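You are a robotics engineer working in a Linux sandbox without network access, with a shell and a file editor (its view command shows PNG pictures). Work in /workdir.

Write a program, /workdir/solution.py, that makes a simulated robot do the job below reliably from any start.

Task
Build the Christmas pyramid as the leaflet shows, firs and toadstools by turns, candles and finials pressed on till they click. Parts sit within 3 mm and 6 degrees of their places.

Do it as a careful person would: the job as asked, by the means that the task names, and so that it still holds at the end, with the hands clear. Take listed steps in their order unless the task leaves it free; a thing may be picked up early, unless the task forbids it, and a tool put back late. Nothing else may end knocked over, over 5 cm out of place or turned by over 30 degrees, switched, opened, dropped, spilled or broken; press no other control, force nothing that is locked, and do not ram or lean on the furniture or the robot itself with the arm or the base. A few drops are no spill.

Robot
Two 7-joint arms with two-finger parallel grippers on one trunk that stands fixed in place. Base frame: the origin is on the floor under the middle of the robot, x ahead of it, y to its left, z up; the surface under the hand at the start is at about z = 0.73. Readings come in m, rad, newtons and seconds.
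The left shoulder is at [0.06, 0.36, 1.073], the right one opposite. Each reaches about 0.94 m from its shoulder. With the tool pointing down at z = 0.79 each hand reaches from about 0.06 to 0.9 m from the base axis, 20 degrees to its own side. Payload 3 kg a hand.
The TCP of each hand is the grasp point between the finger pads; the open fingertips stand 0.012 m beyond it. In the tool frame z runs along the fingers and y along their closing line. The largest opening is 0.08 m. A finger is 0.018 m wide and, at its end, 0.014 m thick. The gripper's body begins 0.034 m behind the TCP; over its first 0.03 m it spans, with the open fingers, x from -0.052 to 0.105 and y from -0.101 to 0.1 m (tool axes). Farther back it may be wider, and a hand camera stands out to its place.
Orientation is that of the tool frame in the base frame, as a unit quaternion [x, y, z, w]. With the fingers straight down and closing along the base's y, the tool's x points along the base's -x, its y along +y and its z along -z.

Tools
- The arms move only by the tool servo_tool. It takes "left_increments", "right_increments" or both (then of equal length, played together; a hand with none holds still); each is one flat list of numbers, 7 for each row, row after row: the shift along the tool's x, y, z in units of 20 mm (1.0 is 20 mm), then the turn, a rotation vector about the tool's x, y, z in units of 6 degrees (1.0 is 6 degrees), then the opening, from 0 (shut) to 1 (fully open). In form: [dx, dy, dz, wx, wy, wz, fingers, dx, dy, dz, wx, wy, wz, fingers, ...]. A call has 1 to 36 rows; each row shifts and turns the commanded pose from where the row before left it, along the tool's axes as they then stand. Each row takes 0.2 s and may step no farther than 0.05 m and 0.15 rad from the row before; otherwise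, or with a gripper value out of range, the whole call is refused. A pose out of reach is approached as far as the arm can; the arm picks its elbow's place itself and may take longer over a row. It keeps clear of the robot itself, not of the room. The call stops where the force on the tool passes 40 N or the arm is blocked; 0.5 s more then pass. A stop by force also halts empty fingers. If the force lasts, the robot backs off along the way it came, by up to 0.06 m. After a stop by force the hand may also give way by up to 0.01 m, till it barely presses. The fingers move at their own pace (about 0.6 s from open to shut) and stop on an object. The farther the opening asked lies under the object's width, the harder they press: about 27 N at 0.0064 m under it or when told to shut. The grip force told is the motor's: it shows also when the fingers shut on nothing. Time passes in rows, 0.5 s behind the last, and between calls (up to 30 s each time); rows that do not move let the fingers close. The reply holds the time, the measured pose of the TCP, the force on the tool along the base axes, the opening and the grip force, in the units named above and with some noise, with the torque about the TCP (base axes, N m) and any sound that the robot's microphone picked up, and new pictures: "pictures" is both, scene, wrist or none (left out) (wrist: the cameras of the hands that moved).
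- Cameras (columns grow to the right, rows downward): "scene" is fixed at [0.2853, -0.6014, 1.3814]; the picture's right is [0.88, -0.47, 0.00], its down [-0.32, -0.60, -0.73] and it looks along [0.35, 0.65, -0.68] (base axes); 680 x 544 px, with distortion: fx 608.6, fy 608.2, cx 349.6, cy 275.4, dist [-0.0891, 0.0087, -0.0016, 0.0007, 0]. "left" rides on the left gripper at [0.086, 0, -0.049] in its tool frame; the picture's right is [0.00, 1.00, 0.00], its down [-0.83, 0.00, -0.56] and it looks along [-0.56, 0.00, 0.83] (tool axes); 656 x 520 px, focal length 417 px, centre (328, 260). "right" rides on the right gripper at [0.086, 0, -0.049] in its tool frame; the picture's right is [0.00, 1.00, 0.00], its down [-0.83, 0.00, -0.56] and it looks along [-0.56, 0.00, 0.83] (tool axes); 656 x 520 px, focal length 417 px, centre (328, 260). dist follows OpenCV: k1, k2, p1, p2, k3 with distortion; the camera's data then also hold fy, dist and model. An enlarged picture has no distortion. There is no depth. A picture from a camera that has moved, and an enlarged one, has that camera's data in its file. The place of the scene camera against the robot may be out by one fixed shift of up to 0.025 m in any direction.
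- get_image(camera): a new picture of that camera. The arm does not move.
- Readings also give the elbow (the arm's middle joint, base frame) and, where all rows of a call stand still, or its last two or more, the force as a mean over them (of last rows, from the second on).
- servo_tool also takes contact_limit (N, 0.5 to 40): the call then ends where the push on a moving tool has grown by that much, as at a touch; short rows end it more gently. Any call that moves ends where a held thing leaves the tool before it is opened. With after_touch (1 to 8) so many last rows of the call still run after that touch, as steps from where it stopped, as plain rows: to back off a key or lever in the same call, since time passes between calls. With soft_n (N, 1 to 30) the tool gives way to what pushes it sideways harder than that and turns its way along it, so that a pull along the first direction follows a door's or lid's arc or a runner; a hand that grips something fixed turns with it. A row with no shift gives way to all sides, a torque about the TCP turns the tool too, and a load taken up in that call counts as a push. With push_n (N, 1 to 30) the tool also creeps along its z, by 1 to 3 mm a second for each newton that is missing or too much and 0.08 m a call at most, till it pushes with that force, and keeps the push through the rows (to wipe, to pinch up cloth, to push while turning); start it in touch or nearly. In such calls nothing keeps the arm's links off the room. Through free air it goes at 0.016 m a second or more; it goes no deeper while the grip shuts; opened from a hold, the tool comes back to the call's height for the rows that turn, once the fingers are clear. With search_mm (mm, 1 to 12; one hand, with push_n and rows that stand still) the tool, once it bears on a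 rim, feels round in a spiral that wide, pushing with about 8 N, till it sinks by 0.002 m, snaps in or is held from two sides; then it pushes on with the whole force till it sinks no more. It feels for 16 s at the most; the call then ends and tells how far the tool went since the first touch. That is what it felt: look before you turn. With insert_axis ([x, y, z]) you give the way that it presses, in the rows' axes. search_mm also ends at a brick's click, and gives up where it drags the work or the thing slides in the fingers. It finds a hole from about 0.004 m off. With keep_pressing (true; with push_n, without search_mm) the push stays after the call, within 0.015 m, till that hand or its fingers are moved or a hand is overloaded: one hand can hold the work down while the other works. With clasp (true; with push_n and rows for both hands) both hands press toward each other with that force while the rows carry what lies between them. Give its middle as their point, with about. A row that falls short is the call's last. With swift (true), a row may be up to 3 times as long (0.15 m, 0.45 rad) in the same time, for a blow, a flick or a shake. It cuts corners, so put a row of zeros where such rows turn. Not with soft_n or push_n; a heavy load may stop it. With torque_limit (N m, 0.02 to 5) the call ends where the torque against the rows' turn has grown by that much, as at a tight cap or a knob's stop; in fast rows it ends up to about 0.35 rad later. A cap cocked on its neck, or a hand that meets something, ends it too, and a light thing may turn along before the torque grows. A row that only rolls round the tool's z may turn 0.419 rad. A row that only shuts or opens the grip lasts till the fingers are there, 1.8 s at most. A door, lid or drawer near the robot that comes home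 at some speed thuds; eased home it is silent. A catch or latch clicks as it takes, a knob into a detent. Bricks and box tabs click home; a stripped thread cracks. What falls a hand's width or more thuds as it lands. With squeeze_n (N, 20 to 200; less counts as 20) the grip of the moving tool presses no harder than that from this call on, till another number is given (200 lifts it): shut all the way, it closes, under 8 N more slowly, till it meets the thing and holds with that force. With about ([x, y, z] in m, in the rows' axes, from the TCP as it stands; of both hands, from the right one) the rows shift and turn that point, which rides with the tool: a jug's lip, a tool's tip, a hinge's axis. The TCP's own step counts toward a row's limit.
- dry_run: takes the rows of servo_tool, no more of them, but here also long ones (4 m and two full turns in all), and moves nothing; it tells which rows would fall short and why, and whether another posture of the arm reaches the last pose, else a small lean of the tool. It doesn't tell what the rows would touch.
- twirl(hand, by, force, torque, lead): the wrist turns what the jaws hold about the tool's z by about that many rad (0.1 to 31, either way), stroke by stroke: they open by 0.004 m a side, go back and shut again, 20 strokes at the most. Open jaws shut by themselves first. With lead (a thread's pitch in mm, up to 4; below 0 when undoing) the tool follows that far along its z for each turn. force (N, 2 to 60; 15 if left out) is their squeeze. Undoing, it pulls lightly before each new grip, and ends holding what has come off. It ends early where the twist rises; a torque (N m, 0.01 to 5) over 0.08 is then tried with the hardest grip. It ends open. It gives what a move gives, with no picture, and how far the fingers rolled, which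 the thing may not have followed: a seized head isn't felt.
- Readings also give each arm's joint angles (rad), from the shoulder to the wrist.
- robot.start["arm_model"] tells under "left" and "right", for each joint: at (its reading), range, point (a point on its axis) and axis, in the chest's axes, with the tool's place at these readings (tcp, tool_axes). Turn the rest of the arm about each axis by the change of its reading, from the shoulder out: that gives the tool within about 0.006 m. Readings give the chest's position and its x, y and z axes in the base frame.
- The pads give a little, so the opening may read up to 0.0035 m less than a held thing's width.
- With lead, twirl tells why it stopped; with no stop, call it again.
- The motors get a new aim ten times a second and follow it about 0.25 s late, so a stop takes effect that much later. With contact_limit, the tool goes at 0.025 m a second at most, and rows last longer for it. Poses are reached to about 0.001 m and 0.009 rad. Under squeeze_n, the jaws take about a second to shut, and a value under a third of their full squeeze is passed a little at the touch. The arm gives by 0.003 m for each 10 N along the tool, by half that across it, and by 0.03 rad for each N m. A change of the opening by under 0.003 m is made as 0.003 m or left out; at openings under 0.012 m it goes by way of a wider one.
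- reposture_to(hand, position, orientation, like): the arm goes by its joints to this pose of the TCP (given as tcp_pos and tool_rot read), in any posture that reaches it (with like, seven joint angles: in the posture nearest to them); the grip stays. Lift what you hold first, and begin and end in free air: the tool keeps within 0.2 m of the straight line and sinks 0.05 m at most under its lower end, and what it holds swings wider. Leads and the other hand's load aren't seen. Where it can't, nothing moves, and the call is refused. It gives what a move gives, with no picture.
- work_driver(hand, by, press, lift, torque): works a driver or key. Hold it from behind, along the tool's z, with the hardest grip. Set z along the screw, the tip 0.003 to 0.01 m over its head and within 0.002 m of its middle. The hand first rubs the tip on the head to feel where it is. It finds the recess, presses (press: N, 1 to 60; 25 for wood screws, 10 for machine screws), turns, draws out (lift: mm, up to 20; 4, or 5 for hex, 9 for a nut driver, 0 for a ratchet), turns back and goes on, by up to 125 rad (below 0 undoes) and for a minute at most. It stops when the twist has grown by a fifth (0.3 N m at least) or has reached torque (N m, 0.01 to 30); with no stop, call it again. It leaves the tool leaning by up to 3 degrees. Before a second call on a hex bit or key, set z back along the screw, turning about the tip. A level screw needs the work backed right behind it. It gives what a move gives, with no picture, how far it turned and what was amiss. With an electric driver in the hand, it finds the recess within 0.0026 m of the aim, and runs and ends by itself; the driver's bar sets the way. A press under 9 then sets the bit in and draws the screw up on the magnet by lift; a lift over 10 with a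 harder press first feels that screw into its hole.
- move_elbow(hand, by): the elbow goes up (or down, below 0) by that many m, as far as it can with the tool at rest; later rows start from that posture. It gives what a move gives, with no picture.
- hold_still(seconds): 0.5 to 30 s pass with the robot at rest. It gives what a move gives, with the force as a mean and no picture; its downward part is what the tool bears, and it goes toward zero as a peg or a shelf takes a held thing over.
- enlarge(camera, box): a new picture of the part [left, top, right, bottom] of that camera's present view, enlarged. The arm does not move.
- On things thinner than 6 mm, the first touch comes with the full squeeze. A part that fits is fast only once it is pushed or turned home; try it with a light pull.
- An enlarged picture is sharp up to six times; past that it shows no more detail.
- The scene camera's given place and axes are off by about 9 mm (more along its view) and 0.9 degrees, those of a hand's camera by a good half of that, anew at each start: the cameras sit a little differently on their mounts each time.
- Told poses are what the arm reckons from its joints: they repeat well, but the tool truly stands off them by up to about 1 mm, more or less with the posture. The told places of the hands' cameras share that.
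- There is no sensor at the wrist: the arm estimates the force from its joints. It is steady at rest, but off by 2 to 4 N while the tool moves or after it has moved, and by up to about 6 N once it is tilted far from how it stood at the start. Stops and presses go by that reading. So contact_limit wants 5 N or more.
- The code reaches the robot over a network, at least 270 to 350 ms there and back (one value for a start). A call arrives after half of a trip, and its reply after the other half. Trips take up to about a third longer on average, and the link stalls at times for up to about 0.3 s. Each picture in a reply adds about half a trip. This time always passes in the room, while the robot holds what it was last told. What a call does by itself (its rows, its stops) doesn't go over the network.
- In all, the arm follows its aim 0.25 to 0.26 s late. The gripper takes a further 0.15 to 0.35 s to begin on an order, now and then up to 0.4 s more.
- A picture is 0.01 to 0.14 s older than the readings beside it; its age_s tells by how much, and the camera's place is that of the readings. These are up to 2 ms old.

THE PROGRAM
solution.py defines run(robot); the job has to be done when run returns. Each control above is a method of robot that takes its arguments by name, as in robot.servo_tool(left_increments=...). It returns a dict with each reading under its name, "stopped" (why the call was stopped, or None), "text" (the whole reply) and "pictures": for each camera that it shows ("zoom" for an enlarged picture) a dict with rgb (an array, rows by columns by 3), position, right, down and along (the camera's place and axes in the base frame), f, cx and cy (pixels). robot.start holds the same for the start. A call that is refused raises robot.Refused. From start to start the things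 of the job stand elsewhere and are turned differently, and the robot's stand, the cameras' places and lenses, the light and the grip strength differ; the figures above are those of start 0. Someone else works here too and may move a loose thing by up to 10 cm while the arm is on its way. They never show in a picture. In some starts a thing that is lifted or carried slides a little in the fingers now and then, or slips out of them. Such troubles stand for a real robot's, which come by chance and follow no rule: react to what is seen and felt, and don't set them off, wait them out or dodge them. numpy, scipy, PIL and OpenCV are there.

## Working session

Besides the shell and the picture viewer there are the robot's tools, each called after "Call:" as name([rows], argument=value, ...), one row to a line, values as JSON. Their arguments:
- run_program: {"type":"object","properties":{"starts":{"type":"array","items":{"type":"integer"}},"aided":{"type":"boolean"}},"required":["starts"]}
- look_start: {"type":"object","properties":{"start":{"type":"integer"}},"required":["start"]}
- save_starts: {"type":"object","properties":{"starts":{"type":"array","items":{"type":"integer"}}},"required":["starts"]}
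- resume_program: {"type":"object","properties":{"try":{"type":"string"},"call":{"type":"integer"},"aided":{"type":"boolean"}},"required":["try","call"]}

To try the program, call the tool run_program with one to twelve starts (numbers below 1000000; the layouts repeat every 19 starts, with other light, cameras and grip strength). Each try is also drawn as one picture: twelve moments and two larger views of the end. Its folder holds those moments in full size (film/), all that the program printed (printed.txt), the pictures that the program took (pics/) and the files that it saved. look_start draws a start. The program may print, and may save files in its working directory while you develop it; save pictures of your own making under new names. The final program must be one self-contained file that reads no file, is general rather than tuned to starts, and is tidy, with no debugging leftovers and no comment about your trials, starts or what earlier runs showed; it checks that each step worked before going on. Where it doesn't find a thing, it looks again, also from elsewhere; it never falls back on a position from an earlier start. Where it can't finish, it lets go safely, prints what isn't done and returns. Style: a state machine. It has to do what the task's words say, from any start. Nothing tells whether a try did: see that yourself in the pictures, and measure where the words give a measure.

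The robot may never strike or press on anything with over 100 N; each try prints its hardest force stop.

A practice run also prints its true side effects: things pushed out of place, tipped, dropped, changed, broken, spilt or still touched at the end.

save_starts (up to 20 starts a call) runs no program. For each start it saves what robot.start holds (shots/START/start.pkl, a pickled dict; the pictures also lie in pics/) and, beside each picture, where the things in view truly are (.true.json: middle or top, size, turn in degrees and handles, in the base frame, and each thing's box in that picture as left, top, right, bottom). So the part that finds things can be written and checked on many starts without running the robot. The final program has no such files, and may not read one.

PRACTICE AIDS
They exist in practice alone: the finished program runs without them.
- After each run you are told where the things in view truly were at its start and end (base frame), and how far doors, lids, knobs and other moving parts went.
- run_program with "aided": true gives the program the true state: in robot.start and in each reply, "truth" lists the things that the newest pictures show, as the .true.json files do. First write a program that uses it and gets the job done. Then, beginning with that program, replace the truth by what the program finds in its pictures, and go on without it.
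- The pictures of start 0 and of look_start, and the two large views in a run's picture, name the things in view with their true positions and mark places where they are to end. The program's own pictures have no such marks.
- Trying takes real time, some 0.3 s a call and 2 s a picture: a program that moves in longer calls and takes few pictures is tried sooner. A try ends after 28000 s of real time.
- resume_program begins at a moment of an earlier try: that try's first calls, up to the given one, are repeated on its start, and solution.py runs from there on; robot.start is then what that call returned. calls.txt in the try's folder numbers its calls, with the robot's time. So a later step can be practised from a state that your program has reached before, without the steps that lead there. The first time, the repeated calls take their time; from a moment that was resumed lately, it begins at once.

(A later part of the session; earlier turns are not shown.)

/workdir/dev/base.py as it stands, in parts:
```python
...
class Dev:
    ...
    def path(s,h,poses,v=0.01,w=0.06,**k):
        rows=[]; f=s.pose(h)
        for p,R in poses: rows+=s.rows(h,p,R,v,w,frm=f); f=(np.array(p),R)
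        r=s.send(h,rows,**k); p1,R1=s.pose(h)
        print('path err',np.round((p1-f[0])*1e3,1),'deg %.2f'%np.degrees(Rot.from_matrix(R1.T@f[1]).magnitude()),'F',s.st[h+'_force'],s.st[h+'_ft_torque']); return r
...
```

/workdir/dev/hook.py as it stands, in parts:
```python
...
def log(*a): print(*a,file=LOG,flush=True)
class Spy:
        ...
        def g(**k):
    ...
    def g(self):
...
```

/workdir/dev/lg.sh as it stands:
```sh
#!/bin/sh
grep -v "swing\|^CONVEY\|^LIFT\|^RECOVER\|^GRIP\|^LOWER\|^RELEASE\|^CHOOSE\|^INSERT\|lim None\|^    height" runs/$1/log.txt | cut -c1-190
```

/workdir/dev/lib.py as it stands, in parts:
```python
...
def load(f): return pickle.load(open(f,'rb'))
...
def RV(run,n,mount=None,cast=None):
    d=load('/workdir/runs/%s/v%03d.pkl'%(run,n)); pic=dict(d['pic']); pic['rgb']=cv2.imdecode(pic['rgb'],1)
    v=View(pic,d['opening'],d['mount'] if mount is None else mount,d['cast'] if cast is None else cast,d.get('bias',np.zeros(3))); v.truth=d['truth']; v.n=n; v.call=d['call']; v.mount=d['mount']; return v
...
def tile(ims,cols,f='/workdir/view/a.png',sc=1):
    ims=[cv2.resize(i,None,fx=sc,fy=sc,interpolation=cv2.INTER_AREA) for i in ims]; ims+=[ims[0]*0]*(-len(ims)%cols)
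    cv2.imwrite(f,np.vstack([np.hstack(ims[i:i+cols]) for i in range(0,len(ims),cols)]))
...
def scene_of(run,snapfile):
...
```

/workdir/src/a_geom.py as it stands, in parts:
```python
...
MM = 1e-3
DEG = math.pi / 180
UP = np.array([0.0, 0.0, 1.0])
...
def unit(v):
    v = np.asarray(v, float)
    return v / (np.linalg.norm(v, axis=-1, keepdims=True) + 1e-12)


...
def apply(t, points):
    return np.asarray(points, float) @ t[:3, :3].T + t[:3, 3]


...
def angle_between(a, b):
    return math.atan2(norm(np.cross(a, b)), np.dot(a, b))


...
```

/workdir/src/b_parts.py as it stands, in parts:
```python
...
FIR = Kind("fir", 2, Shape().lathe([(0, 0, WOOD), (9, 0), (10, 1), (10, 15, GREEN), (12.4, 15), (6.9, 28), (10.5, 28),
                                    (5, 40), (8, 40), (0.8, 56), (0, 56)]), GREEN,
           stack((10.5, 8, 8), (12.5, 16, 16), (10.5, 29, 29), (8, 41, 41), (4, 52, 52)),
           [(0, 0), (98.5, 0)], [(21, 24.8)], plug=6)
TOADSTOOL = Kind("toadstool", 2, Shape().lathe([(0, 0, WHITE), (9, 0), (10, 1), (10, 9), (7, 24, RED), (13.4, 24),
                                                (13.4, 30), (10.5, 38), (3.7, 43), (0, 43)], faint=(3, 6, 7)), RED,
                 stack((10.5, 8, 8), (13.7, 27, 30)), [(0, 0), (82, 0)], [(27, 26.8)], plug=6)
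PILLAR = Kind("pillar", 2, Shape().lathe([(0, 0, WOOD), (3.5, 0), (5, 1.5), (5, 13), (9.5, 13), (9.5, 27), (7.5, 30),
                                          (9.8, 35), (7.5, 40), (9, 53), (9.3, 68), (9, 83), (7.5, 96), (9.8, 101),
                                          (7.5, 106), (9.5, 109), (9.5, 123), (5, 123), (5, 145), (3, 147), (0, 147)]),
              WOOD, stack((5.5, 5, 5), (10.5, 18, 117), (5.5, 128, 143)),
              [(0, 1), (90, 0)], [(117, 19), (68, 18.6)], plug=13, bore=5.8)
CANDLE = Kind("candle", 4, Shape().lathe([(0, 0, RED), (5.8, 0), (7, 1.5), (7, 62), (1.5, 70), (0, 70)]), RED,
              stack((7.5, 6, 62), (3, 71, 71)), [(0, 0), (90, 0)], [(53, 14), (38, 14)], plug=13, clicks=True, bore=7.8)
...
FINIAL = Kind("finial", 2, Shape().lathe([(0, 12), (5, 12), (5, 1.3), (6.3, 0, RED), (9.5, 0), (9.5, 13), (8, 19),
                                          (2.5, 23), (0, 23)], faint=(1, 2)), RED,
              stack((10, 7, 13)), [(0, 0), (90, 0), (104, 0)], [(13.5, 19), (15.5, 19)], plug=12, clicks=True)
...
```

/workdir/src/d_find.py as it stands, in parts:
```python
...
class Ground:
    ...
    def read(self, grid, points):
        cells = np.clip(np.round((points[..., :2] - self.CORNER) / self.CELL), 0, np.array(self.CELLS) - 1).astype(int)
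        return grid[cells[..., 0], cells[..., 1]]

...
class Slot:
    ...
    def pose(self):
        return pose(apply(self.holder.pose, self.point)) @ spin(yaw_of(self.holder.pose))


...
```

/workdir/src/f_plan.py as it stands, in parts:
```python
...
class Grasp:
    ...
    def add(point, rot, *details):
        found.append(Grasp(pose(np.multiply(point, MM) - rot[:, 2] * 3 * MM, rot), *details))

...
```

```bash
cd /workdir && cat dev/lib.py dev/hook.py; sed -n 270,290p <(sh dev/lg.sh 018_start48)
```

```text
import pickle,sys,time,glob,zlib,types
for _f in ('a_geom','b_parts','c_fit','d_find','e_arm','f_plan','g_hand','h_job'): exec(open(f'/workdir/src/{_f}.py').read())
np.set_printoptions(precision=1,suppress=True,linewidth=170)
def load(f): return pickle.load(open(f,'rb'))
KN={'pyramid foot':FOOT,'pyramid turntable':TURNTABLE,'little fir':FIR,'toadstool':TOADSTOOL,'cross beam':BEAM,'turned pillar':PILLAR,'vane wheel':VANE,'red finial':FINIAL,'pyramid candle':CANDLE}
def RV(run,n,mount=None,cast=None):
    d=load('/workdir/runs/%s/v%03d.pkl'%(run,n)); pic=dict(d['pic']); pic['rgb']=cv2.imdecode(pic['rgb'],1)
    v=View(pic,d['opening'],d['mount'] if mount is None else mount,d['cast'] if cast is None else cast,d.get('bias',np.zeros(3))); v.truth=d['truth']; v.n=n; v.call=d['call']; v.mount=d['mount']; return v
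def draw(view,bodies,others=(),sc=1,col=(0,255,255)):
    im=cv2.resize(view.rgb[:,:,::-1],None,fx=sc,fy=sc,interpolation=cv2.INTER_CUBIC).copy()
    for b in bodies:
        l,n,_=visible_edges(b,view,list(bodies)+list(others),most=500)
        for u in (view.project(apply(b.pose,l))+.5)*sc-.5:
            x,y=int(round(u[0])),int(round(u[1]))
            if 0<=x<im.shape[1] and 0<=y<im.shape[0]: im[y,x]=col
    return im
def tile(ims,cols,f='/workdir/view/a.png',sc=1):
    ims=[cv2.resize(i,None,fx=sc,fy=sc,interpolation=cv2.INTER_AREA) for i in ims]; ims+=[ims[0]*0]*(-len(ims)%cols)
    cv2.imwrite(f,np.vstack([np.hstack(ims[i:i+cols]) for i in range(0,len(ims),cols)]))
PAL=np.array([(0,0,0),(0,0,255),(0,255,0),(80,200,255),(20,70,140),(255,255,255),(200,90,60),(70,110,70)],np.float32)
def classes(v): return np.uint8(v.colours@PAL)
def scene_of(run,snapfile):
    S=load(glob.glob('/workdir/runs/%s/%s*.pkl'%(run,snapfile))[0]); sc=Scene(Ground.__new__(Ground)); sc.ground.__dict__=pickle.loads(zlib.decompress(load('/workdir/runs/%s/ground.pkl'%run)))
    K={k.name:k for k in Scene.KINDS}; sc.things=[Thing(K[n],p) for n,p,_,_ in S['things']]; sc.built=[sc.things[i] for i in S['built']]
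    for t,(_,_,_,sl) in zip(sc.things,S['things']): t.slot=sl and Slot(sc.things[sl[0]],sl[1]/MM,sl[2])
    for t,p in zip(sc.things,S.get('potted',())): t.shape=t.kind.potted if p else t.shape
    sc.rings=[Thing(RING,p) for p in S.get('rings',())]
    for t in sc.things: t.pose=pose(t.pose[:3,3],turn(rotvec(t.pose[:3,:3])))
    sc.ground.offboard=cv2.distanceTransform(1-sc.ground.boards,cv2.DIST_L2,5)*Ground.CELL
    return sc,S
def raw(run):
    if not run.startswith('00'): return [[load('runs/%s/v%03d.pkl'%(run,n)) for n in r] for r in(range(3,8),range(8,13))]
    return [[load(f'runs/{run}/{h}{k}.pkl') for k in range(5)] for h in HANDS]
def pic(d):
    p=dict(d['pic'])
    if np.ndim(p['rgb'])<3: p['rgb']=cv2.imdecode(p['rgb'],1)
    return p
def survey(run):
    import os
    R=raw(run); T=list({(t['name'],*t['centre']):t for h in R for d in h for t in d['truth'] if t['name'] in KN}.values()); tf=[t for t in T if 'foot' in t['name']][0]; cal=[]; f='/tmp/cal_%s.pkl'%run
    if os.path.exists(f): cal=load(f)
    else:
        for h in R:
            vs=[View(pic(d),d['opening']) for d in h[:2]]; b=Body(FOOT.shape,pose((*tf['centre'][:2],.73))@spin(tf['yaw']*DEG)); seat_by_fingers(vs); M,q=seat_by_foot(vs,b); cal.append((M,b.pose[:3,3],vs[0].cast))
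        pickle.dump(cal,open(f,'wb'))
    mid=np.mean([c[1] for c in cal],0)
    return [View(pic(d),d['opening'],M,c,mid-p) for h,(M,p,c) in zip(R,cal) for d in h],T
def crop(v,p,bodies=(),r=28,sc=5):
    u=v.project(np.array(p))
    if not v.inside(u,r): return None
    im=draw(v,list(bodies),sc=sc); x,y=(u*sc).astype(int); return im[y-r*sc:y+r*sc,x-r*sc:x+r*sc]
def ceil_overlay(im,v,g,sc=1):
    for lvl,col in((.735,(255,200,0)),(.745,(255,0,255))):
        m=np.uint8(g.ceiling>lvl); e=m-cv2.erode(m,np.ones((3,3))); P=g.points[e>0].copy(); P[:,2]=g.ceiling[e>0]
        for u in v.project(P)*sc:
            if np.abs(u).max()<5000: cv2.circle(im,(int(u[0]),int(u[1])),1,col,-1)
    return im
def hands_of(sc,S,start):
    H=[Hand(types.SimpleNamespace(start=load('/workdir/shots/%d/start.pkl'%(start%19))),h) for h in HANDS]
    for h,(j,m,c,g,l,w,jw) in zip(H,S['hands']):
        h.joints=j; h.tool=h.aim=h.chain.forward(j)[0][0]; h.grasp=g; h.load=None if l is None else sc.things[l]; h.opening=w if h.load else jw; h.trust=3
    return H,Planner(sc,H)
def terr(t,truth):
    c=apply(t.pose,t.kind.middle); tt=[x for x in truth if KN.get(x['name']) is t.kind]
    if not tt: return ''
    x=min(tt,key=lambda x:norm(c-x['centre'])); return 'err %s tilt %.0f/%d'%((c-x['centre'])*1e3,angle_between(UP,t.pose[:3,2])/DEG,x['tilt'])


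# ---- development hooks (not part of the final program)
import pickle, time, os, zlib, traceback
LOG=open('log.txt','w'); NV=[0]; TRUTH={}; JOB=[None]
np.set_printoptions(precision=1,suppress=True,linewidth=200)
def log(*a): print(*a,file=LOG,flush=True)
class Spy:
    def __init__(s,r): s.r=r; s.start=r.start; s.Refused=r.Refused; s.n=0; s.t=0; s.truth=r.start.get('truth')
    def __getattr__(s,name):
        f=getattr(s.r,name)
        def g(**k):
            try: r=f(**k)
            except s.Refused as e: s.n+=1; log('   REFUSED',name,e); raise
            s.n+=1; s.t=r.get('t',s.t)
            if r.get('truth'): s.truth=r['truth']
            h=k.get('hand') or ('left' if 'left_increments' in k else 'right')
            if name=='servo_tool':
                extra=[l for l in r['text'].split('\n') if not l.startswith(('t:','left','right','chest','truth','stopped'))]
                log('   #%d servo %s rows %d lim %s -> z %.1f F %s open %.1f'%(s.n,h[0],len(k[h+'_increments'])//7,k.get('contact_limit') or k.get('push_n') and 'FEEL',r[h+'_tcp_pos'][2]*1e3-730,r[h+'_force'],r[h+'_opening']*1e3),(r.get('stopped') or '')[:160 if k.get('push_n') else 75],extra or '')
            elif name=='reposture_to': log('   #%d swing %s'%(s.n,h[0]),np.array(r[h+'_tcp_pos'])*1e3,'qerr %.2f'%np.abs(np.array(k['like'])-r[h+'_joint angles']).max(),'open %.1f'%(r[h+'_opening']*1e3),r.get('stopped') or '')
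            return r
        return g
_vinit=View.__init__
def vinit(self,picture,opening,mount=np.eye(4),cast=None,bias=np.zeros(3)):
    _vinit(self,picture,opening,mount,cast,bias); NV[0]+=1; self.n=NV[0]; j=JOB[0]
    if j:
        pic=dict(picture); pic['rgb']=cv2.imencode('.png',np.asarray(picture['rgb']),[cv2.IMWRITE_PNG_COMPRESSION,1])[1]
        pickle.dump(dict(pic=pic,opening=opening,mount=mount,cast=cast,bias=bias,truth=j.robot.truth,call=j.robot.n),open('v%03d.pkl'%self.n,'wb'))
View.__init__=vinit
KN={'pyramid foot':FOOT,'pyramid turntable':TURNTABLE,'little fir':FIR,'toadstool':TOADSTOOL,'cross beam':BEAM,'turned pillar':PILLAR,'vane wheel':VANE,'red finial':FINIAL,'pyramid candle':CANDLE}
def err(t):
    c=apply(t.pose,t.kind.middle); tt=[x for x in JOB[0].robot.truth or () if KN.get(x['name']) is t.kind]
    if not tt: return ''
    x=min(tt,key=lambda x:norm(c-x['centre'])); return 'err %s tilt %.0f/%d z0 %.0f'%((c-x['centre'])*1e3,angle_between(UP,t.pose[:3,2])/DEG,x['tilt'],x['foot_top_z'][0]*1e3-730)
def snap(j):
    sc=j.scene
    return dict(things=[(t.kind.name,t.pose,t in sc.built,t.slot and (sc.things.index(t.slot.holder),t.slot.point,t.slot.number)) for t in sc.things],built=[sc.things.index(t) for t in sc.built],potted=[t.shape is t.kind.potted for t in sc.things],rings=[r.pose for r in sc.rings],fast=[t.fast for t in sc.things],
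        bias=[h.bias for h in j.hands],hands=[(h.joints,h.mount,h.cast,h.grasp,h.load and h.load in sc.things and sc.things.index(h.load),h.width,h.jaws) for h in j.hands],middle=j.middle,hand=j.hands.index(j.hand),view=NV[0],call=j.robot.n)
def wrap_state(name):
    f=getattr(Job,name)
    def g(self):
        t0=time.process_time(); log('%s t=%.0f call %d view %d'%(name.upper(),self.robot.t,self.robot.n,NV[0]))
        if self.scene and self.scene.things: pickle.dump(snap(self),open('s%03d_%s.pkl'%(self.robot.n,name),'wb'))
        known=list(self.scene.things) if self.scene else []
        try: r=f(self)
        except Trouble as e: log('  TROUBLE',e); raise
        if name in('search','review','inspect'): log('    forgot',[t.kind.name for t in known if t not in self.scene.things],'missing',[k.name for k in self.scene.missing()])
        if name=='survey': g_=self.scene.ground; pickle.dump(zlib.compress(pickle.dumps(g_.__dict__)),open('ground.pkl','wb'))
        if name in('survey','search','review','inspect'):
            for t in self.scene.things:
              if name=='survey' or t not in known or t.score<0.6: log('    ',t.kind.name,'%.2f'%t.score,t.pose[:3,3]*1e3,'axis',t.pose[:3,2]*10,err(t))
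        if name=='choose' and self.carry and r in(self.approach,self.convey):
            c=self.carry; log('  plan',c.thing.kind.name,c.pick.hand.name,'cost %.1f'%c.cost,'twist %.0f'%(c.twist/DEG),'slot' if c.goal.slot else 'spot' if c.shove is None else 'SHOVE %s'%(c.shove*1e3),'tilts %.0f/%.0f'%(angle_between(-UP,c.pick.tool[:3,2])/DEG,angle_between(-UP,c.place.tool[:3,2])/DEG),'up' if c.place.tool[2,0]>0 else 'low','at',c.pick.grasp.tool[:3,3]*1e3,'open %.0f'%(c.pick.opening*1e3))
        if name in('approach','check'): log('  ',self.carry.thing.kind.name,err(self.carry.thing))
        if name=='check' and self.carry.goal.slot: t=self.carry.thing; log('   off slot',(t.pose[:3,3]-self.carry.goal.slot.pose[:3,3])*1e3)
        if time.process_time()-t0>2: log('   cpu %.1f'%(time.process_time()-t0))
        return r
    g.__name__=name; setattr(Job,name,g)
for _n in 'orient survey review search choose approach lower shove grip twist lift convey aim insert press tamp release check recover inspect give_up finish'.split():
    if hasattr(Job,_n): wrap_state(_n)
_refit=refit
def refit(thing,view,*a,**k):
    p0=thing.pose; q=_refit(thing,view,*a,**k); d=inverse(view.tool)@thing.pose@inverse(p0)@view.tool
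    log('    refit v%d q %.2f'%(view.n,q),d[:3,3]*1e3,rotvec(d[:3,:3])/DEG,err(thing)); return q
_sight=Scene.sight
def sight(self,view):
    QS.clear(); p0=self.built[0].pose; r=_sight(self,view); f=self.built[0]
    log('    sight v%d %s q %.2f'%(view.n,r,max(QS)),(f.pose[:3,3]-p0[:3,3])*1e3,err(f),*['tt lean %s yaw %.0f'%(t.pose[:2,2]*178,yaw_of(t.pose)/DEG) for t in self.placed(TURNTABLE)]); return r
Scene.sight=sight
QS=[]; _fp=Scene.fit_pyramid
def fp(self,*a): r=_fp(self,*a); QS.append(r[0]); return r
Scene.fit_pyramid=fp
_confirm=Search.confirm
def confirm(self,start,rough=False,**k):
    t=_confirm(self,start,rough,**k)
    if not rough: log('    confirm %s v%s score %.2f moved'%(t.kind.name,[v.n for v in self.views],t.score),(t.heart-start.heart)*1e3,'potted'*(t.shape is t.kind.potted))
    return t
Search.confirm=confirm
_observe=Job.observe
def observe(self):
    _observe(self); h=self.hand
    if self.carry.goal.slot: log('    lag',(h.aim-h.tool)[:3,3]*1e3,'off',(h.tool@h.grasp-self.wanted(0)@h.grasp)[:3,3]*1e3)
Job.observe=observe
_height=Job.height
def height(self): h=_height(self); log('    height %.1f'%(h*1e3)); return h
Job.height=height
def run(robot):
    j=Job(Spy(robot)); JOB[0]=j; t0=time.time()
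    if RESUME:
        j.scene=Scene(Ground.__new__(Ground)); j.scene.ground.__dict__=pickle.loads(zlib.decompress(RESUME['ground'])); j.planner=Planner(j.scene,j.hands); S=RESUME['snap']
        K={k.name:k for k in Scene.KINDS}; j.scene.things=[Thing(K[n],p) for n,p,_,_ in S['things']]; j.scene.built=[j.scene.things[i] for i in S['built']]
        for t,(_,_,_,sl) in zip(j.scene.things,S['things']): t.slot=sl and Slot(j.scene.things[sl[0]],sl[1]/MM,sl[2])
        for h,(_,m,c,g,l,w,jw) in zip(j.hands,S['hands']): h.mount,h.cast,h.grasp,h.width,h.jaws,h.view=m,c,g,w,jw,None; h.load=None if l is None else j.scene.things[l]
        for h,b in zip(j.hands,S.get('bias',())): h.bias=b
        for t,p in zip(j.scene.things,S.get('potted',())): t.shape=t.kind.potted if p else t.shape
        for k,t in enumerate(j.scene.things): t.score=1; t.fast=S['fast'][k] if 'fast' in S else t.fast or t in j.scene.built; t.pose=pose(t.pose[:3,3],turn(rotvec(t.pose[:3,:3])))
        j.scene.ground.offboard=cv2.distanceTransform(1-j.scene.ground.boards,cv2.DIST_L2,5)*Ground.CELL
        j.scene.rings=[Thing(RING,p) for p in S.get('rings',())]
        j.middle=S['middle']; j.hand=j.hands[S['hand']]; j.orient=j.choose
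    if STOP_AFTER:
        ch=j.choose
        def choose():
            return None if len(j.scene.built)>=STOP_AFTER else ch()
        j.choose=choose
        if RESUME: j.orient=choose
    try: j.run()
    except Exception: log(traceback.format_exc()); print(traceback.format_exc()[-700:])
    print('sim %.0f real %.0f cpu %.0f calls %d views %d '%(j.robot.t,time.time()-t0,time.process_time(),j.robot.n,NV[0]))
    refit v74 q 0.95 [-0. -0.  0.] [-0.1 -0.1 -0. ] err [ 0.7  0.8 -0.2] tilt 0/0 z0 206
    sight v74 True q 0.86 [ 0.2 -0.  -0.3] err [ 0.7  0.7 -0.2] tilt 0/0 z0 0 tt lean [ 1.7 -1. ] yaw 106
    lag [ 0.3 -0.2  0.4] off [ 0.6  0.2 58. ]
   #199 servo l rows 7 lim 8 -> z 190.4 F [1.8, 0.9, 1.5] open 25.0  
    refit v75 q 0.96 [ 0. -0.  0.] [-0.2  0.  -0.1] err [ 0.9 -0.2 -0.7] tilt 0/0 z0 176
    sight v75 True q 0.89 [ 0.6 -0.2  0.1] err [ 1.2  0.5 -0.1] tilt 0/0 z0 0 tt lean [0.2 0. ] yaw 110
    lag [ 0.7 -0.2  0.1] off [-0.6  0.3 27.4]
   #200 servo l rows 13 lim 8 -> z 162.3 F [0.5, 1.1, 1.9] open 25.0  
CHECK t=509 call 202 view 76
    sight v76 True q 0.86 [-0.7 -0.1 -0.5] err [ 0.6  0.4 -0.6] tilt 0/0 z0 0 tt lean [0.5 0.4] yaw 110
    refit v76 q 0.91 [-0.6 -0.   0.4] [ 0.1  0.4 -0.1] err [ 0.8  0.3 -0.9] tilt 0/0 z0 148
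   beam err [ 0.8  0.3 -0.9] tilt 0/0 z0 148
   off slot [-0.3 -0.2 -0.2]
  plan finial right cost 2.6 twist 0 slot tilts 49/45 low at [-7.6  0.  17.6] open 31
   cpu 2.4
APPROACH t=509 call 202 view 76
    confirm finial v[77] score 0.00 moved [ 1.5 -0.2  0.5] 
  TROUBLE the finial is not where it was
REVIEW t=520 call 205 view 77
    confirm vane wheel v[78, 79, 80] score 0.92 moved [-0.7  0.1  0. ] 
    confirm finial v[78, 79, 80] score 0.92 moved [-1.   1.3 -0.5] 
```

```bash
cd /workdir && export OMP_NUM_THREADS=1 OPENBLAS_NUM_THREADS=1 && cat > dev/t50.py <<'E'
exec(open('/workdir/dev/lib.py').read())
run=sys.argv[1]; name=sys.argv[2]
last=None
for f in sorted(glob.glob('/workdir/runs/%s/v*.pkl'%run)):
    d=load(f); t=[(np.round(np.array(x['centre'])*1e3,1).tolist(),x['tilt']) for x in d['truth'] or () if name in x['name']]
    if t and t!=last: print(f[-7:-4],d['call'],t)
    last=t or last
E
python3 dev/t50.py 018_start48 finial | head -70; grep -n "" runs/018_start48/calls.txt | sed -n '1,3p'
```

```text
003 3 [([630.0, -57.0, 749.0], 90), ([622.0, -201.0, 749.0], 90)]
049 111 [([629.0, -56.0, 749.0], 90), ([686.0, -548.0, 9.0], 90)]
092 243 [([620.0, 154.0, 954.0], 0), ([686.0, -548.0, 9.0], 90)]
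093 244 [([620.0, 154.0, 918.0], 1), ([686.0, -548.0, 9.0], 90)]
094 249 [([620.0, 154.0, 902.0], 0), ([686.0, -548.0, 9.0], 90)]
1:1 3.5 s reposture_to
2:2 6.1 s reposture_to
3:3 6.4 s get_image
```

View /workdir/runs/018_start48/film.png

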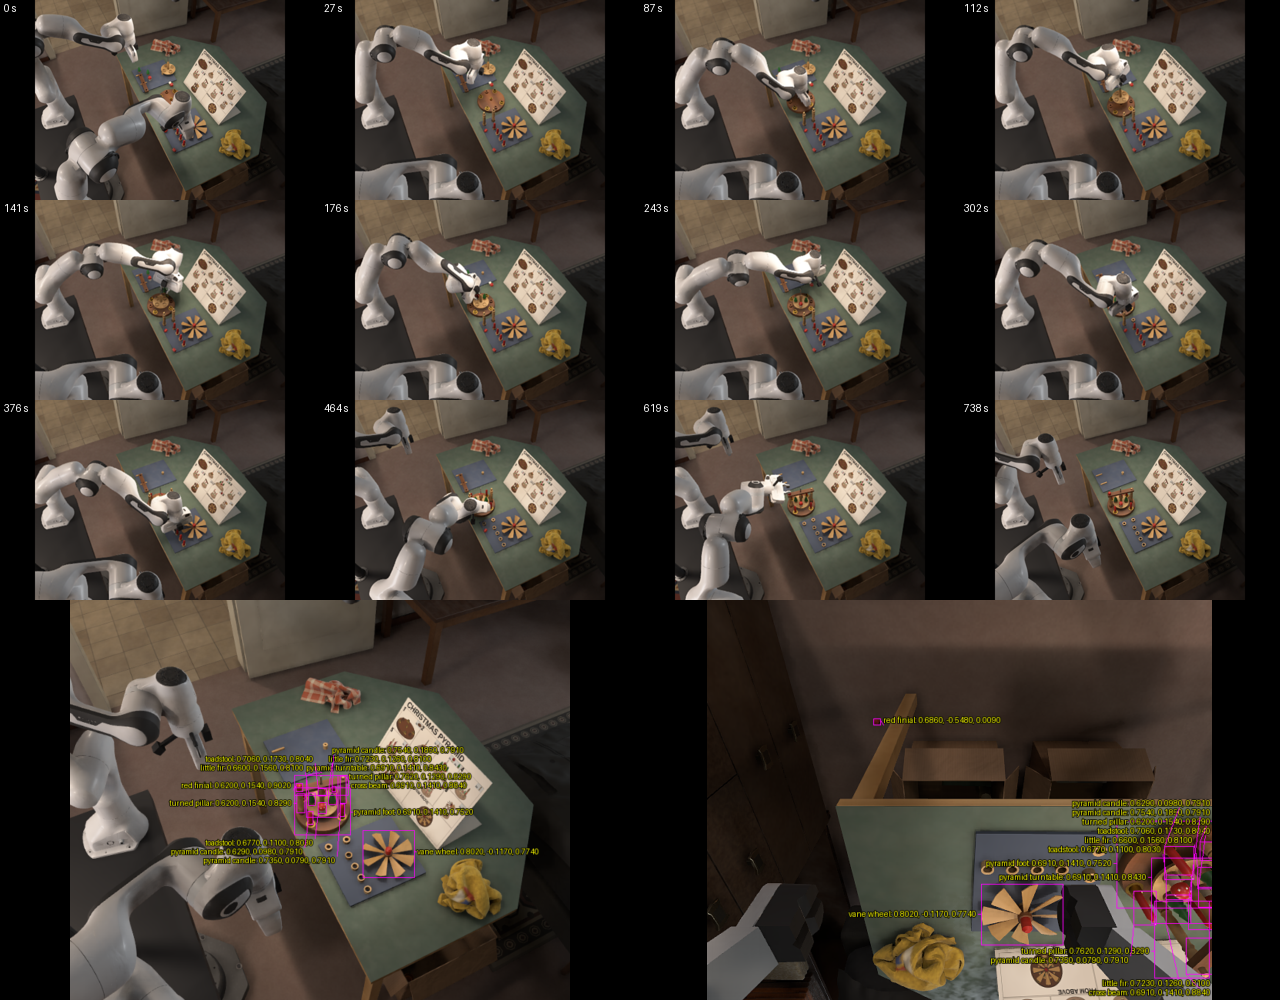

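```bash
cd /workdir && ls runs/018_start48/film; export OMP_NUM_THREADS=1 && python3 - <<'E'
import cv2,glob,numpy as np
fs=sorted(glob.glob('runs/018_start48/film/*'))[:8]
ims=[cv2.resize(cv2.imread(f)[290:450,340:500],None,fx=2,fy=2,interpolation=cv2.INTER_CUBIC) for f in fs]
cv2.imwrite('view/a.png',np.vstack([np.hstack(ims[:4]),np.hstack(ims[4:8])]))
E
python3 - <<'E'
import pickle,glob,numpy as np
for f in sorted(glob.glob('/workdir/runs/018_start48/v*.pkl'))[:52]:
    d=pickle.load(open(f,'rb')); print(f[-7:-4],d['call'],[(x['centre'],x['tilt']) for x in d['truth'] or () if 'finial' in x['name']])
E
```

```text
00_0s.png
01_27s.png
02_87s.png
03_112s.png
04_141s.png
05_176s.png
06_243s.png
07_302s.png
08_376s.png
09_464s.png
10_619s.png
11_738s.png
003 3 [([0.63, -0.057, 0.749], 90), ([0.622, -0.201, 0.749], 90)]
004 5 [([0.63, -0.057, 0.749], 90), ([0.622, -0.201, 0.749], 90)]
005 7 [([0.63, -0.057, 0.749], 90), ([0.622, -0.201, 0.749], 90)]
006 9 [([0.63, -0.057, 0.749], 90), ([0.622, -0.201, 0.749], 90)]
007 11 [([0.63, -0.057, 0.749], 90), ([0.622, -0.201, 0.749], 90)]
008 14 [([0.63, -0.057, 0.749], 90), ([0.622, -0.201, 0.749], 90)]
009 16 [([0.63, -0.057, 0.749], 90), ([0.622, -0.201, 0.749], 90)]
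010 18 [([0.63, -0.057, 0.749], 90), ([0.622, -0.201, 0.749], 90)]
011 20 [([0.63, -0.057, 0.749], 90), ([0.622, -0.201, 0.749], 90)]
012 22 [([0.63, -0.057, 0.749], 90), ([0.622, -0.201, 0.749], 90)]
013 22 [([0.63, -0.057, 0.749], 90), ([0.622, -0.201, 0.749], 90)]
014 22 [([0.63, -0.057, 0.749], 90), ([0.622, -0.201, 0.749], 90)]
015 22 [([0.63, -0.057, 0.749], 90), ([0.622, -0.201, 0.749], 90)]
016 22 [([0.63, -0.057, 0.749], 90), ([0.622, -0.201, 0.749], 90)]
017 22 [([0.63, -0.057, 0.749], 90), ([0.622, -0.201, 0.749], 90)]
018 22 [([0.63, -0.057, 0.749], 90), ([0.622, -0.201, 0.749], 90)]
019 22 [([0.63, -0.057, 0.749], 90), ([0.622, -0.201, 0.749], 90)]
020 22 [([0.63, -0.057, 0.749], 90), ([0.622, -0.201, 0.749], 90)]
021 22 [([0.63, -0.057, 0.749], 90), ([0.622, -0.201, 0.749], 90)]
022 22 [([0.63, -0.057, 0.749], 90), ([0.622, -0.201, 0.749], 90)]
023 24 [([0.63, -0.057, 0.749], 90), ([0.622, -0.201, 0.749], 90)]
024 29 [([0.63, -0.057, 0.749], 90), ([0.622, -0.201, 0.749], 90)]
025 32 [([0.63, -0.057, 0.749], 90), ([0.622, -0.201, 0.749], 90)]
026 35 [([0.63, -0.057, 0.749], 90), ([0.622, -0.201, 0.749], 90)]
027 40 [([0.63, -0.057, 0.749], 90), ([0.622, -0.201, 0.749], 90)]
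028 41 [([0.63, -0.057, 0.749], 90), ([0.622, -0.201, 0.749], 90)]
029 44 [([0.63, -0.057, 0.749], 90), ([0.622, -0.201, 0.749], 90)]
030 47 [([0.63, -0.057, 0.749], 90), ([0.622, -0.201, 0.749], 90)]
031 52 [([0.63, -0.057, 0.749], 90), ([0.622, -0.201, 0.749], 90)]
032 53 [([0.63, -0.057, 0.749], 90), ([0.622, -0.201, 0.749], 90)]
033 56 [([0.63, -0.057, 0.749], 90), ([0.622, -0.201, 0.749], 90)]
034 58 [([0.63, -0.057, 0.749], 90), ([0.622, -0.201, 0.749], 90)]
035 64 [([0.63, -0.057, 0.749], 90), ([0.622, -0.201, 0.749], 90)]
036 65 [([0.63, -0.057, 0.749], 90), ([0.622, -0.201, 0.749], 90)]
037 68 [([0.63, -0.057, 0.749], 90), ([0.622, -0.201, 0.749], 90)]
038 70 [([0.63, -0.057, 0.749], 90), ([0.622, -0.201, 0.749], 90)]
039 76 [([0.63, -0.057, 0.749], 90), ([0.622, -0.201, 0.749], 90)]
040 77 [([0.63, -0.057, 0.749], 90), ([0.622, -0.201, 0.749], 90)]
041 80 [([0.63, -0.057, 0.749], 90), ([0.622, -0.201, 0.749], 90)]
042 83 [([0.63, -0.057, 0.749], 90), ([0.622, -0.201, 0.749], 90)]
043 89 [([0.63, -0.057, 0.749], 90), ([0.622, -0.201, 0.749], 90)]
044 92 [([0.63, -0.057, 0.749], 90), ([0.622, -0.201, 0.749], 90)]
045 98 [([0.63, -0.057, 0.749], 90), ([0.622, -0.201, 0.749], 90)]
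046 99 [([0.63, -0.057, 0.749], 90), ([0.622, -0.201, 0.749], 90)]
047 102 [([0.63, -0.057, 0.749], 90), ([0.622, -0.201, 0.749], 90)]
048 106 [([0.63, -0.057, 0.749], 90), ([0.622, -0.201, 0.749], 90)]
049 111 [([0.629, -0.056, 0.749], 90), ([0.686, -0.548, 0.009], 90)]
050 112 [([0.629, -0.056, 0.749], 90), ([0.686, -0.548, 0.009], 90)]
051 115 [([0.629, -0.056, 0.749], 90), ([0.686, -0.548, 0.009], 90)]
052 117 [([0.629, -0.056, 0.749], 90), ([0.686, -0.548, 0.009], 90)]
053 122 [([0.629, -0.056, 0.749], 90), ([0.686, -0.548, 0.009], 90)]
054 123 [([0.629, -0.056, 0.749], 90), ([0.686, -0.548, 0.009], 90)]
```

View /workdir/view/a.png

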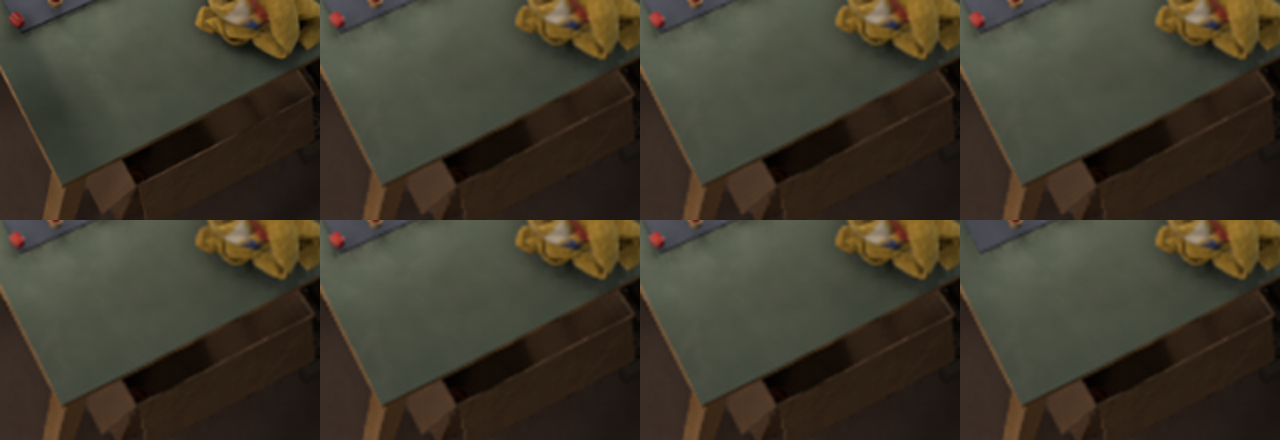

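```bash
cd /workdir && grep -n "#10[2-9] \|#11[0-4] " -B2 -A2 runs/018_start48/log.txt | cut -c1-200 | head -70; sed -n 1,22p runs/018_start48/log.txt | cut -c1-150 | tail -3; sh dev/lg.sh 018_start48 | sed -n 3,22p
```

```text
266-RELEASE t=262 call 100 view 46
267-   #101 servo l rows 1 lim None -> z 78.6 F [-0.6, 1.2, 0.1] open 34.6  
268:   #102 servo l rows 8 lim None -> z 130.6 F [-1.1, 1.3, -2.4] open 34.6  
269-CHECK t=266 call 102 view 47
270-    sight v47 True q 0.89 [ 0.  -0.7 -0.2] err [-0.2 -0.  -1.9] tilt 0/0 z0 0 tt lean [-0.2 -0.2] yaw 109
--
275-  plan pillar left cost 0.2 twist 0 slot tilts 0/0 low at [  0.   0. 120.] open 31
276-APPROACH t=266 call 102 view 47
277:   #103 swing l [716.6 215.  891.2] qerr 0.01 open 34.6 
278:   #104 swing l [ 708.1  131.6 1027. ] qerr 0.02 open 34.6 
279:   #105 swing l [711.5  -6.5 923.5] qerr 0.01 open 34.6 
280:   #106 servo l rows 1 lim None -> z 194.6 F [0.4, 0.2, 0.1] open 31.5  
281-    confirm pillar v[48] score 0.90 moved [ 0.1 -0.2 -0.6] potted
282-   pillar err [ 1.3  0.7 -0.1] tilt 0/0 z0 11
283-LOWER t=275 call 106 view 48
284:   #107 servo l rows 14 lim 8 -> z 129.3 F [0.0, -0.1, 1.8] open 31.5  
285-GRIP t=279 call 107 view 48
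286:   #108 servo l rows 1 lim None -> z 129.7 F [0.2, -0.2, 1.7] open 17.4  
287-LIFT t=280 call 108 view 48
288:   #109 servo l rows 8 lim None -> z 193.7 F [-0.1, -0.4, 0.2] open 17.4  ['heard: thud']
289-CONVEY t=283 call 109 view 48
290:   #110 swing l [760.9 127.6 936.9] qerr 0.03 open 17.4 
291-AIM t=285 call 110 view 48
292:   #111 servo l rows 1 lim None -> z 206.6 F [-1.3, -0.7, 1.0] open 17.4  
293-    refit v49 q 0.90 [-0.3  0.1 -0. ] [ 0.4  0.2 -0. ] err [ 0.4 -0.4 -0.1] tilt 1/0 z0 88
294-    sight v49 True q 0.90 [ 0.6 -0.4  1.4] err [ 0.5 -0.5 -0.5] tilt 0/0 z0 0 tt lean [ 0.5 -0.4] yaw 109
295-    lag [-0.2 -0.1  0.2] off [-1.4  0.4 62.7]
296:   #112 servo l rows 10 lim 8 -> z 160.9 F [2.0, 1.1, 1.2] open 17.4  
297-    refit v50 q 0.89 [-0.1  0.   0.1] [-0.   0.1 -0. ] err [ 0.7 -1.  -1. ] tilt 0/0 z0 42
298-    sight v50 True q 0.85 [ 0.2 -0.3 -0.2] err [ 0.6 -0.8 -0.7] tilt 0/0 z0 0 tt lean [ 0.3 -0.7] yaw 109
--
300-INSERT t=289 call 112 view 50
301-    height 17.0
302:   #113 servo l rows 9 lim 8 -> z 143.5 F [0.3, -0.7, 3.2] open 17.4  
303-    height -0.4
304-    height -0.4
305-    height -0.4
306-RELEASE t=292 call 113 view 50
307:   #114 servo l rows 1 lim None -> z 142.6 F [2.1, -0.3, 1.2] open 27.5  
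308-   #115 servo l rows 8 lim None -> z 207.0 F [0.9, -0.8, -0.6] open 27.5  
309-CHECK t=296 call 115 view 51
     pillar 0.87 [711.2  -6.1 741. ] axis [ 0.  0. 10.] err [1.2 0.9 0.5] tilt 0/0 z0 11
     pillar 0.89 [646.   -6.7 741. ] axis [ 0.  0. 10.] err [ 1.  -0.7  0.5] tilt 0/0 z0 11
     toadstool 0.96 [710.2 377.8 740. ] axis [ 0.  0. 10.] err [0.2 0.8 0.5] tilt 0/0 z0 10
     foot 0.73 [767.2 141.4 730. ] axis [ 0.  0. 10.] err [0.2 0.4 0. ] tilt 0/0 z0 0
     leaflet 0.99 [1018.1   54.2  735.5] axis [ 0.  0. 10.] 
     turntable 0.80 [868.2 396.9 740. ] axis [ 0.  0. 10.] err [0.2 0.9 0. ] tilt 0/0 z0 10
     vane wheel 0.94 [ 803.  -116.7  750. ] axis [ 0.  0. 10.] err [1.  0.3 0.5] tilt 0/0 z0 20
     beam 0.96 [654. 364. 748.] axis [ 0.  0. 10.] err [1. 1. 0.] tilt 0/0 z0 18
     pillar 0.87 [711.2  -6.1 741. ] axis [ 0.  0. 10.] err [1.2 0.9 0.5] tilt 0/0 z0 11
     pillar 0.89 [646.   -6.7 741. ] axis [ 0.  0. 10.] err [ 1.  -0.7  0.5] tilt 0/0 z0 11
     toadstool 0.96 [710.2 377.8 740. ] axis [ 0.  0. 10.] err [0.2 0.8 0.5] tilt 0/0 z0 10
     toadstool 0.98 [831.5 294.2 738.9] axis [ 0.7 -9.9  1.4] err [ 1.  -0.  -1.1] tilt 82/82 z0 -9
     candle 0.87 [ 690.6 -193.1  740. ] axis [ 0.  0. 10.] err [ 0.6 -0.1  0. ] tilt 0/0 z0 10
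     candle 0.90 [ 690.9 -149.2  740. ] axis [ 0.  0. 10.] err [ 0.9 -0.2  0. ] tilt 0/0 z0 10
     candle 0.85 [691.6 -61.7 740. ] axis [ 0.  0. 10.] err [ 0.6 -0.7  0. ] tilt 0/0 z0 10
     candle 0.86 [ 691.3 -105.4  740. ] axis [ 0.  0. 10.] err [ 1.3 -0.4  0. ] tilt 0/0 z0 10
     fir 0.89 [720.3 434.9 740. ] axis [ 0.  0. 10.] err [ 0.3 -0.1  0. ] tilt 0/0 z0 10
     fir 0.87 [671.2 485.8 740. ] axis [ 0.  0. 10.] err [ 0.2 -0.2  0. ] tilt 0/0 z0 10
     finial 0.84 [640.9 -51.8 750.2] axis [-8.7 -4.9 -0.1] err [ 0.9 -0.5  1.2] tilt 90/90 z0 10
     finial 0.86 [ 619.4 -189.4  749.3] axis [ 2.8 -9.6 -0.5] err [ 0.7  0.6 -0.3] tilt 93/90 z0 10
   cpu 56.4
  plan foot left cost 0.2 twist 0 spot tilts 0/0 low at [ 0.  0. 38.] open 28
APPROACH t=42 call 22 view 22
```

```bash
cd /workdir && export OMP_NUM_THREADS=1 && python3 - <<'E'
exec(open('/workdir/dev/lib.py').read())
run='018_start48'
tile([RV(run,n).rgb[:,:,::-1] for n in (47,48)],2)
E
```

```text
(no output)
```

View /workdir/view/a.png

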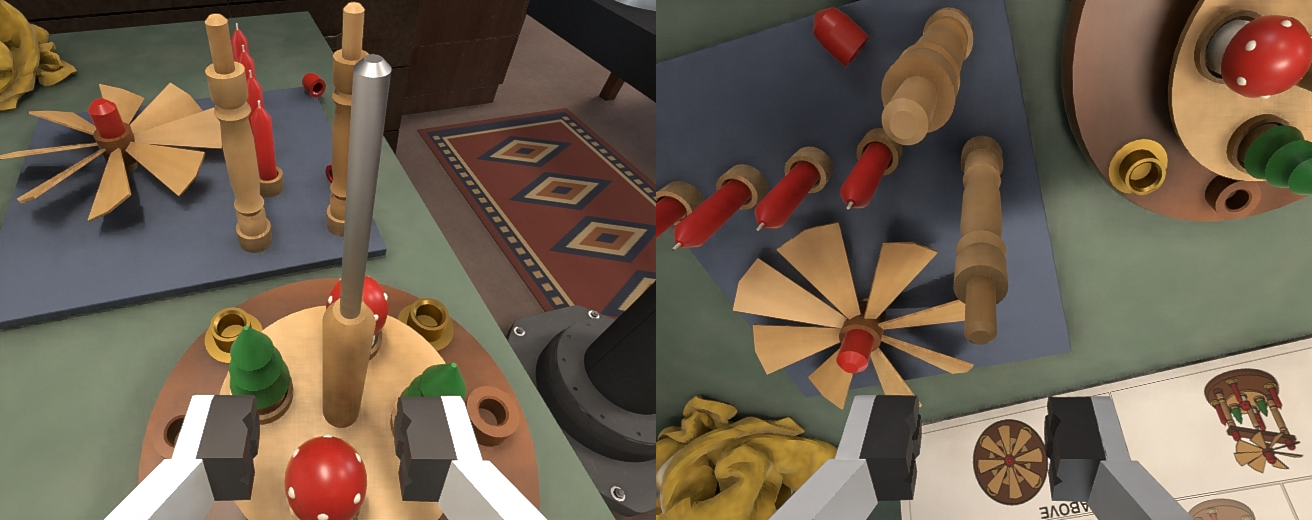

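```bash
cd /workdir && export OMP_NUM_THREADS=1 && cat > dev/t51.py <<'E'
import pickle,glob,sys,os,re,numpy as np
for run in sorted(glob.glob('/workdir/runs/0[01]*_start*')):
    fs=sorted(glob.glob(run+'/v*.pkl'))
    if len(fs)<60: continue
    states=[(int(m.group(2)),m.group(1)) for m in re.finditer(r'^(\w+) t=\d+ call (\d+)',open(run+'/log.txt').read(),re.M)]
    L=open(run+'/log.txt').read(); plans=[(int(m.group(2)),m.group(1)) for m in re.finditer(r'plan (\w+).*\n(?:   cpu.*\n)?APPROACH t=\d+ call (\d+)',L)]
    last=None; out=[]
    for f in fs:
        d=pickle.load(open(f,'rb')); t=[x for x in d['truth'] or () if 'finial' in x['name']]
        if len(t)<2: continue
        c=np.array([x['centre'] for x in t])*1e3
        pl=[p for n,p in plans if n<d['call']]
        if pl and pl[-1]=='finial' and pl.count('finial')>1: break
        if last is None: out.append('start %s tilts %s'%(c[:,:2].astype(int).tolist(),[x['tilt'] for x in t]))
        elif np.abs(c-last).max()>1.5 and c[:,2].max()<770: out.append('%d:%s %s'%(d['call'],pl[-1] if pl else '',np.round(c-last)[:,:2].astype(int).tolist()))
        else: continue
        last=c
    print(run.split('/')[-1],int(run.split('start')[-1])%19,' | '.join(out)[:330])
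E
python3 dev/t51.py
```

```text
010_start12 12 start [[597, -106], [578, -322]] tilts [90, 104] | 132:pillar [[-2, 0], [0, 0]] | 240:candle [[2, 0], [0, 0]]
012_start22 3 start [[601, -168], [583, -320]] tilts [90, 104] | 100:pillar [[-2, 1], [0, 0]]
012_start31 12 start [[597, -106], [578, -322]] tilts [90, 104] | 108:pillar [[-2, 0], [0, 0]]
013_start22 3 start [[580, 94], [583, -320]] tilts [0, 104]
014_start20 1 start [[624, -230], [655, -347]] tilts [90, 104] | 116:pillar [[-1, 2], [0, 0]]
014_start26 7 start [[534, -236], [610, -355]] tilts [89, 89]
014_start27 8 start [[627, -102], [642, -180]] tilts [90, 0] | 121:pillar [[0, 2], [0, 0]]
014_start51 13 start [[634, -166], [608, -321]] tilts [90, 90] | 112:pillar [[0, -2], [-16, -24]]
016_start38 0 start [[530, -206], [557, -348]] tilts [90, 104] | 110:pillar [[0, -2], [0, 0]]
016_start40 2 start [[615, -250], [610, -371]] tilts [0, 90]
016_start42 4 start [[703, -112], [694, -199]] tilts [90, 90] | 120:pillar [[-1, 2], [-1, 0]]
016_start43 5 start [[572, -72], [648, -301]] tilts [86, 89]
016_start44 6 start [[628, -7], [641, -190]] tilts [90, 90]
016_start47 9 start [[599, -160], [580, -335]] tilts [90, 104] | 112:pillar [[-2, -1], [0, 0]]
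018_start48 10 start [[630, -57], [622, -201]] tilts [90, 90] | 111:pillar [[-1, 1], [64, -347]]
018_start49 11 start [[679, -100], [626, -241]] tilts [90, 90] | 118:pillar [[-1, -2], [0, 0]] | 223:finial [[15, -63], [0, 0]]
018_start52 14 start [[584, -102], [594, -285]] tilts [90, 104] | 144:pillar [[-1, -2], [0, 0]]
018_start54 16 start [[600, -169], [633, -297]] tilts [90, 90] | 117:pillar [[0, 0], [-2, 0]]
018_start55 17 start [[630, -291], [596, -428]] tilts [90, 90] | 124:pillar [[-2, -1], [0, 0]]
018_start56 18 start [[530, -120], [563, -306]] tilts [90, 104] | 139:pillar [[0, -2], [0, 0]]
```

```bash
cd /workdir && export OMP_NUM_THREADS=1 && cat > dev/t52.py <<'E'
exec(open('/workdir/dev/lib.py').read())
import os
seen=set()
for run in sorted(glob.glob('/workdir/runs/0[01]*_start*'))[::-1]:
    r=run.split('/')[-1]; lay=int(run.split('start')[-1])%19
    ch=sorted(glob.glob(run+'/s02*_choose.pkl'))
    if lay in seen or not ch or not os.path.exists(run+'/ground.pkl'): continue
    try: sc,S=scene_of(r,os.path.basename(ch[0])[:-4])
    except Exception as e: continue
    if sc.built: continue
    seen.add(lay); g=sc.ground; out=[]
    for t in sc.things:
        if t.kind in (FINIAL,CANDLE,PILLAR,FIR,TOADSTOOL) and not t.upright:
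            c=apply(t.pose,t.kind.middle); way=unit(np.cross(UP,t.pose[:3,2])); res=[]
            for s in(-1,1):
                tr=c+np.outer(np.arange(0,400)*MM*s,way); b=g.read(g.boards,tr); i=g.read(g.table,tr)
                res.append((int(np.argmin(b)) if b[0] else -1,int(np.argmin(i)) if not i.all() else 999))
            out.append('%s t%.0f %s %s'%(t.kind.name[:3],angle_between(UP,t.pose[:3,2])/DEG,(c[:2]*1e3).astype(int),res))
    print(lay,r,' | '.join(out))
E
python3 dev/t52.py | sort -n
```

```text
0 016_start38 fin t107 [ 556 -347] [(-1, 999), (-1, 204)] | fin t90 [ 529 -205] [(120, 343), (63, 343)]
1 014_start20 fir t98 [723 491] [(-1, 999), (-1, 154)] | fin t89 [ 624 -229] [(31, 999), (95, 314)] | fin t104 [ 655 -345] [(-1, 159), (-1, 232)]
2 016_start40 toa t82 [628 124] [(-1, 105), (-1, 999)] | fir t98 [705 441] [(-1, 999), (-1, 182)] | fin t90 [ 610 -369] [(17, 126), (316, 999)]
3 012_start22 fir t97 [730 528] [(-1, 999), (-1, 207)] | fin t93 [ 602 -167] [(39, 97), (177, 999)] | fin t103 [ 584 -319] [(-1, 111), (-1, 209)]
4 016_start42 fin t92 [ 702 -111] [(134, 395), (64, 147)] | fin t91 [ 694 -198] [(247, 999), (27, 73)]
5 016_start43 fin t88 [574 -72] [(-1, 999), (-1, 2)] | fin t86 [ 649 -300] [(-1, 203), (-1, 999)]
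6 016_start44 fin t91 [628  -7] [(16, 88), (94, 999)] | fin t89 [ 641 -189] [(-1, 206), (-1, 999)]
7 014_start26 toa t86 [832 172] [(-1, 386), (-1, 999)] | fin t91 [ 611 -355] [(-1, 999), (-1, 194)] | fin t92 [ 534 -236] [(-1, 999), (-1, 15)]
8 014_start27 toa t82 [684 268] [(-1, 111), (-1, 999)] | fin t89 [ 626 -102] [(117, 999), (97, 340)]
9 016_start47 toa t81 [619 197] [(-1, 97), (-1, 999)] | fin t86 [ 599 -159] [(275, 999), (27, 87)] | fin t102 [ 580 -334] [(-1, 58), (-1, 999)]
10 018_start48 toa t82 [833 272] [(-1, 260), (-1, 999)] | fin t90 [630 -57] [(25, 117), (183, 999)] | fin t93 [ 622 -200] [(5, 51), (278, 999)]
11 018_start49 toa t82 [641 275] [(-1, 72), (-1, 999)] | fin t86 [ 679 -101] [(202, 999), (33, 132)] | fin t88 [ 626 -241] [(-1, 54), (-1, 999)]
12 012_start31 fin t92 [ 597 -105] [(34, 77), (240, 999)] | fin t105 [ 577 -321] [(-1, 170), (-1, 999)]
13 014_start51 fir t98 [657 481] [(-1, 999), (-1, 135)] | fin t88 [ 608 -319] [(-1, 177), (-1, 999)] | fin t88 [ 634 -165] [(162, 386), (89, 999)]
14 018_start52 fir t98 [744 591] [(-1, 320), (-1, 221)] | fin t90 [ 584 -103] [(155, 999), (17, 91)] | fin t103 [ 594 -285] [(-1, 71), (-1, 999)]
16 018_start54 fin t91 [ 633 -296] [(13, 60), (258, 999)] | fin t92 [ 602 -169] [(-1, 999), (-1, 66)]
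17 018_start55 toa t85 [732 124] [(-1, 209), (-1, 999)] | fir t98 [737 422] [(-1, 999), (-1, 215)] | fin t91 [ 596 -427] [(-1, 999), (-1, 126)] | fin t85 [ 630 -290] [(261, 999), (21, 113)]
18 018_start56 fir t96 [694 519] [(-1, 999), (-1, 222)] | fin t102 [ 563 -306] [(-1, 999), (-1, 101)] | fin t88 [ 531 -121] [(85, 999), (156, 373)]
```

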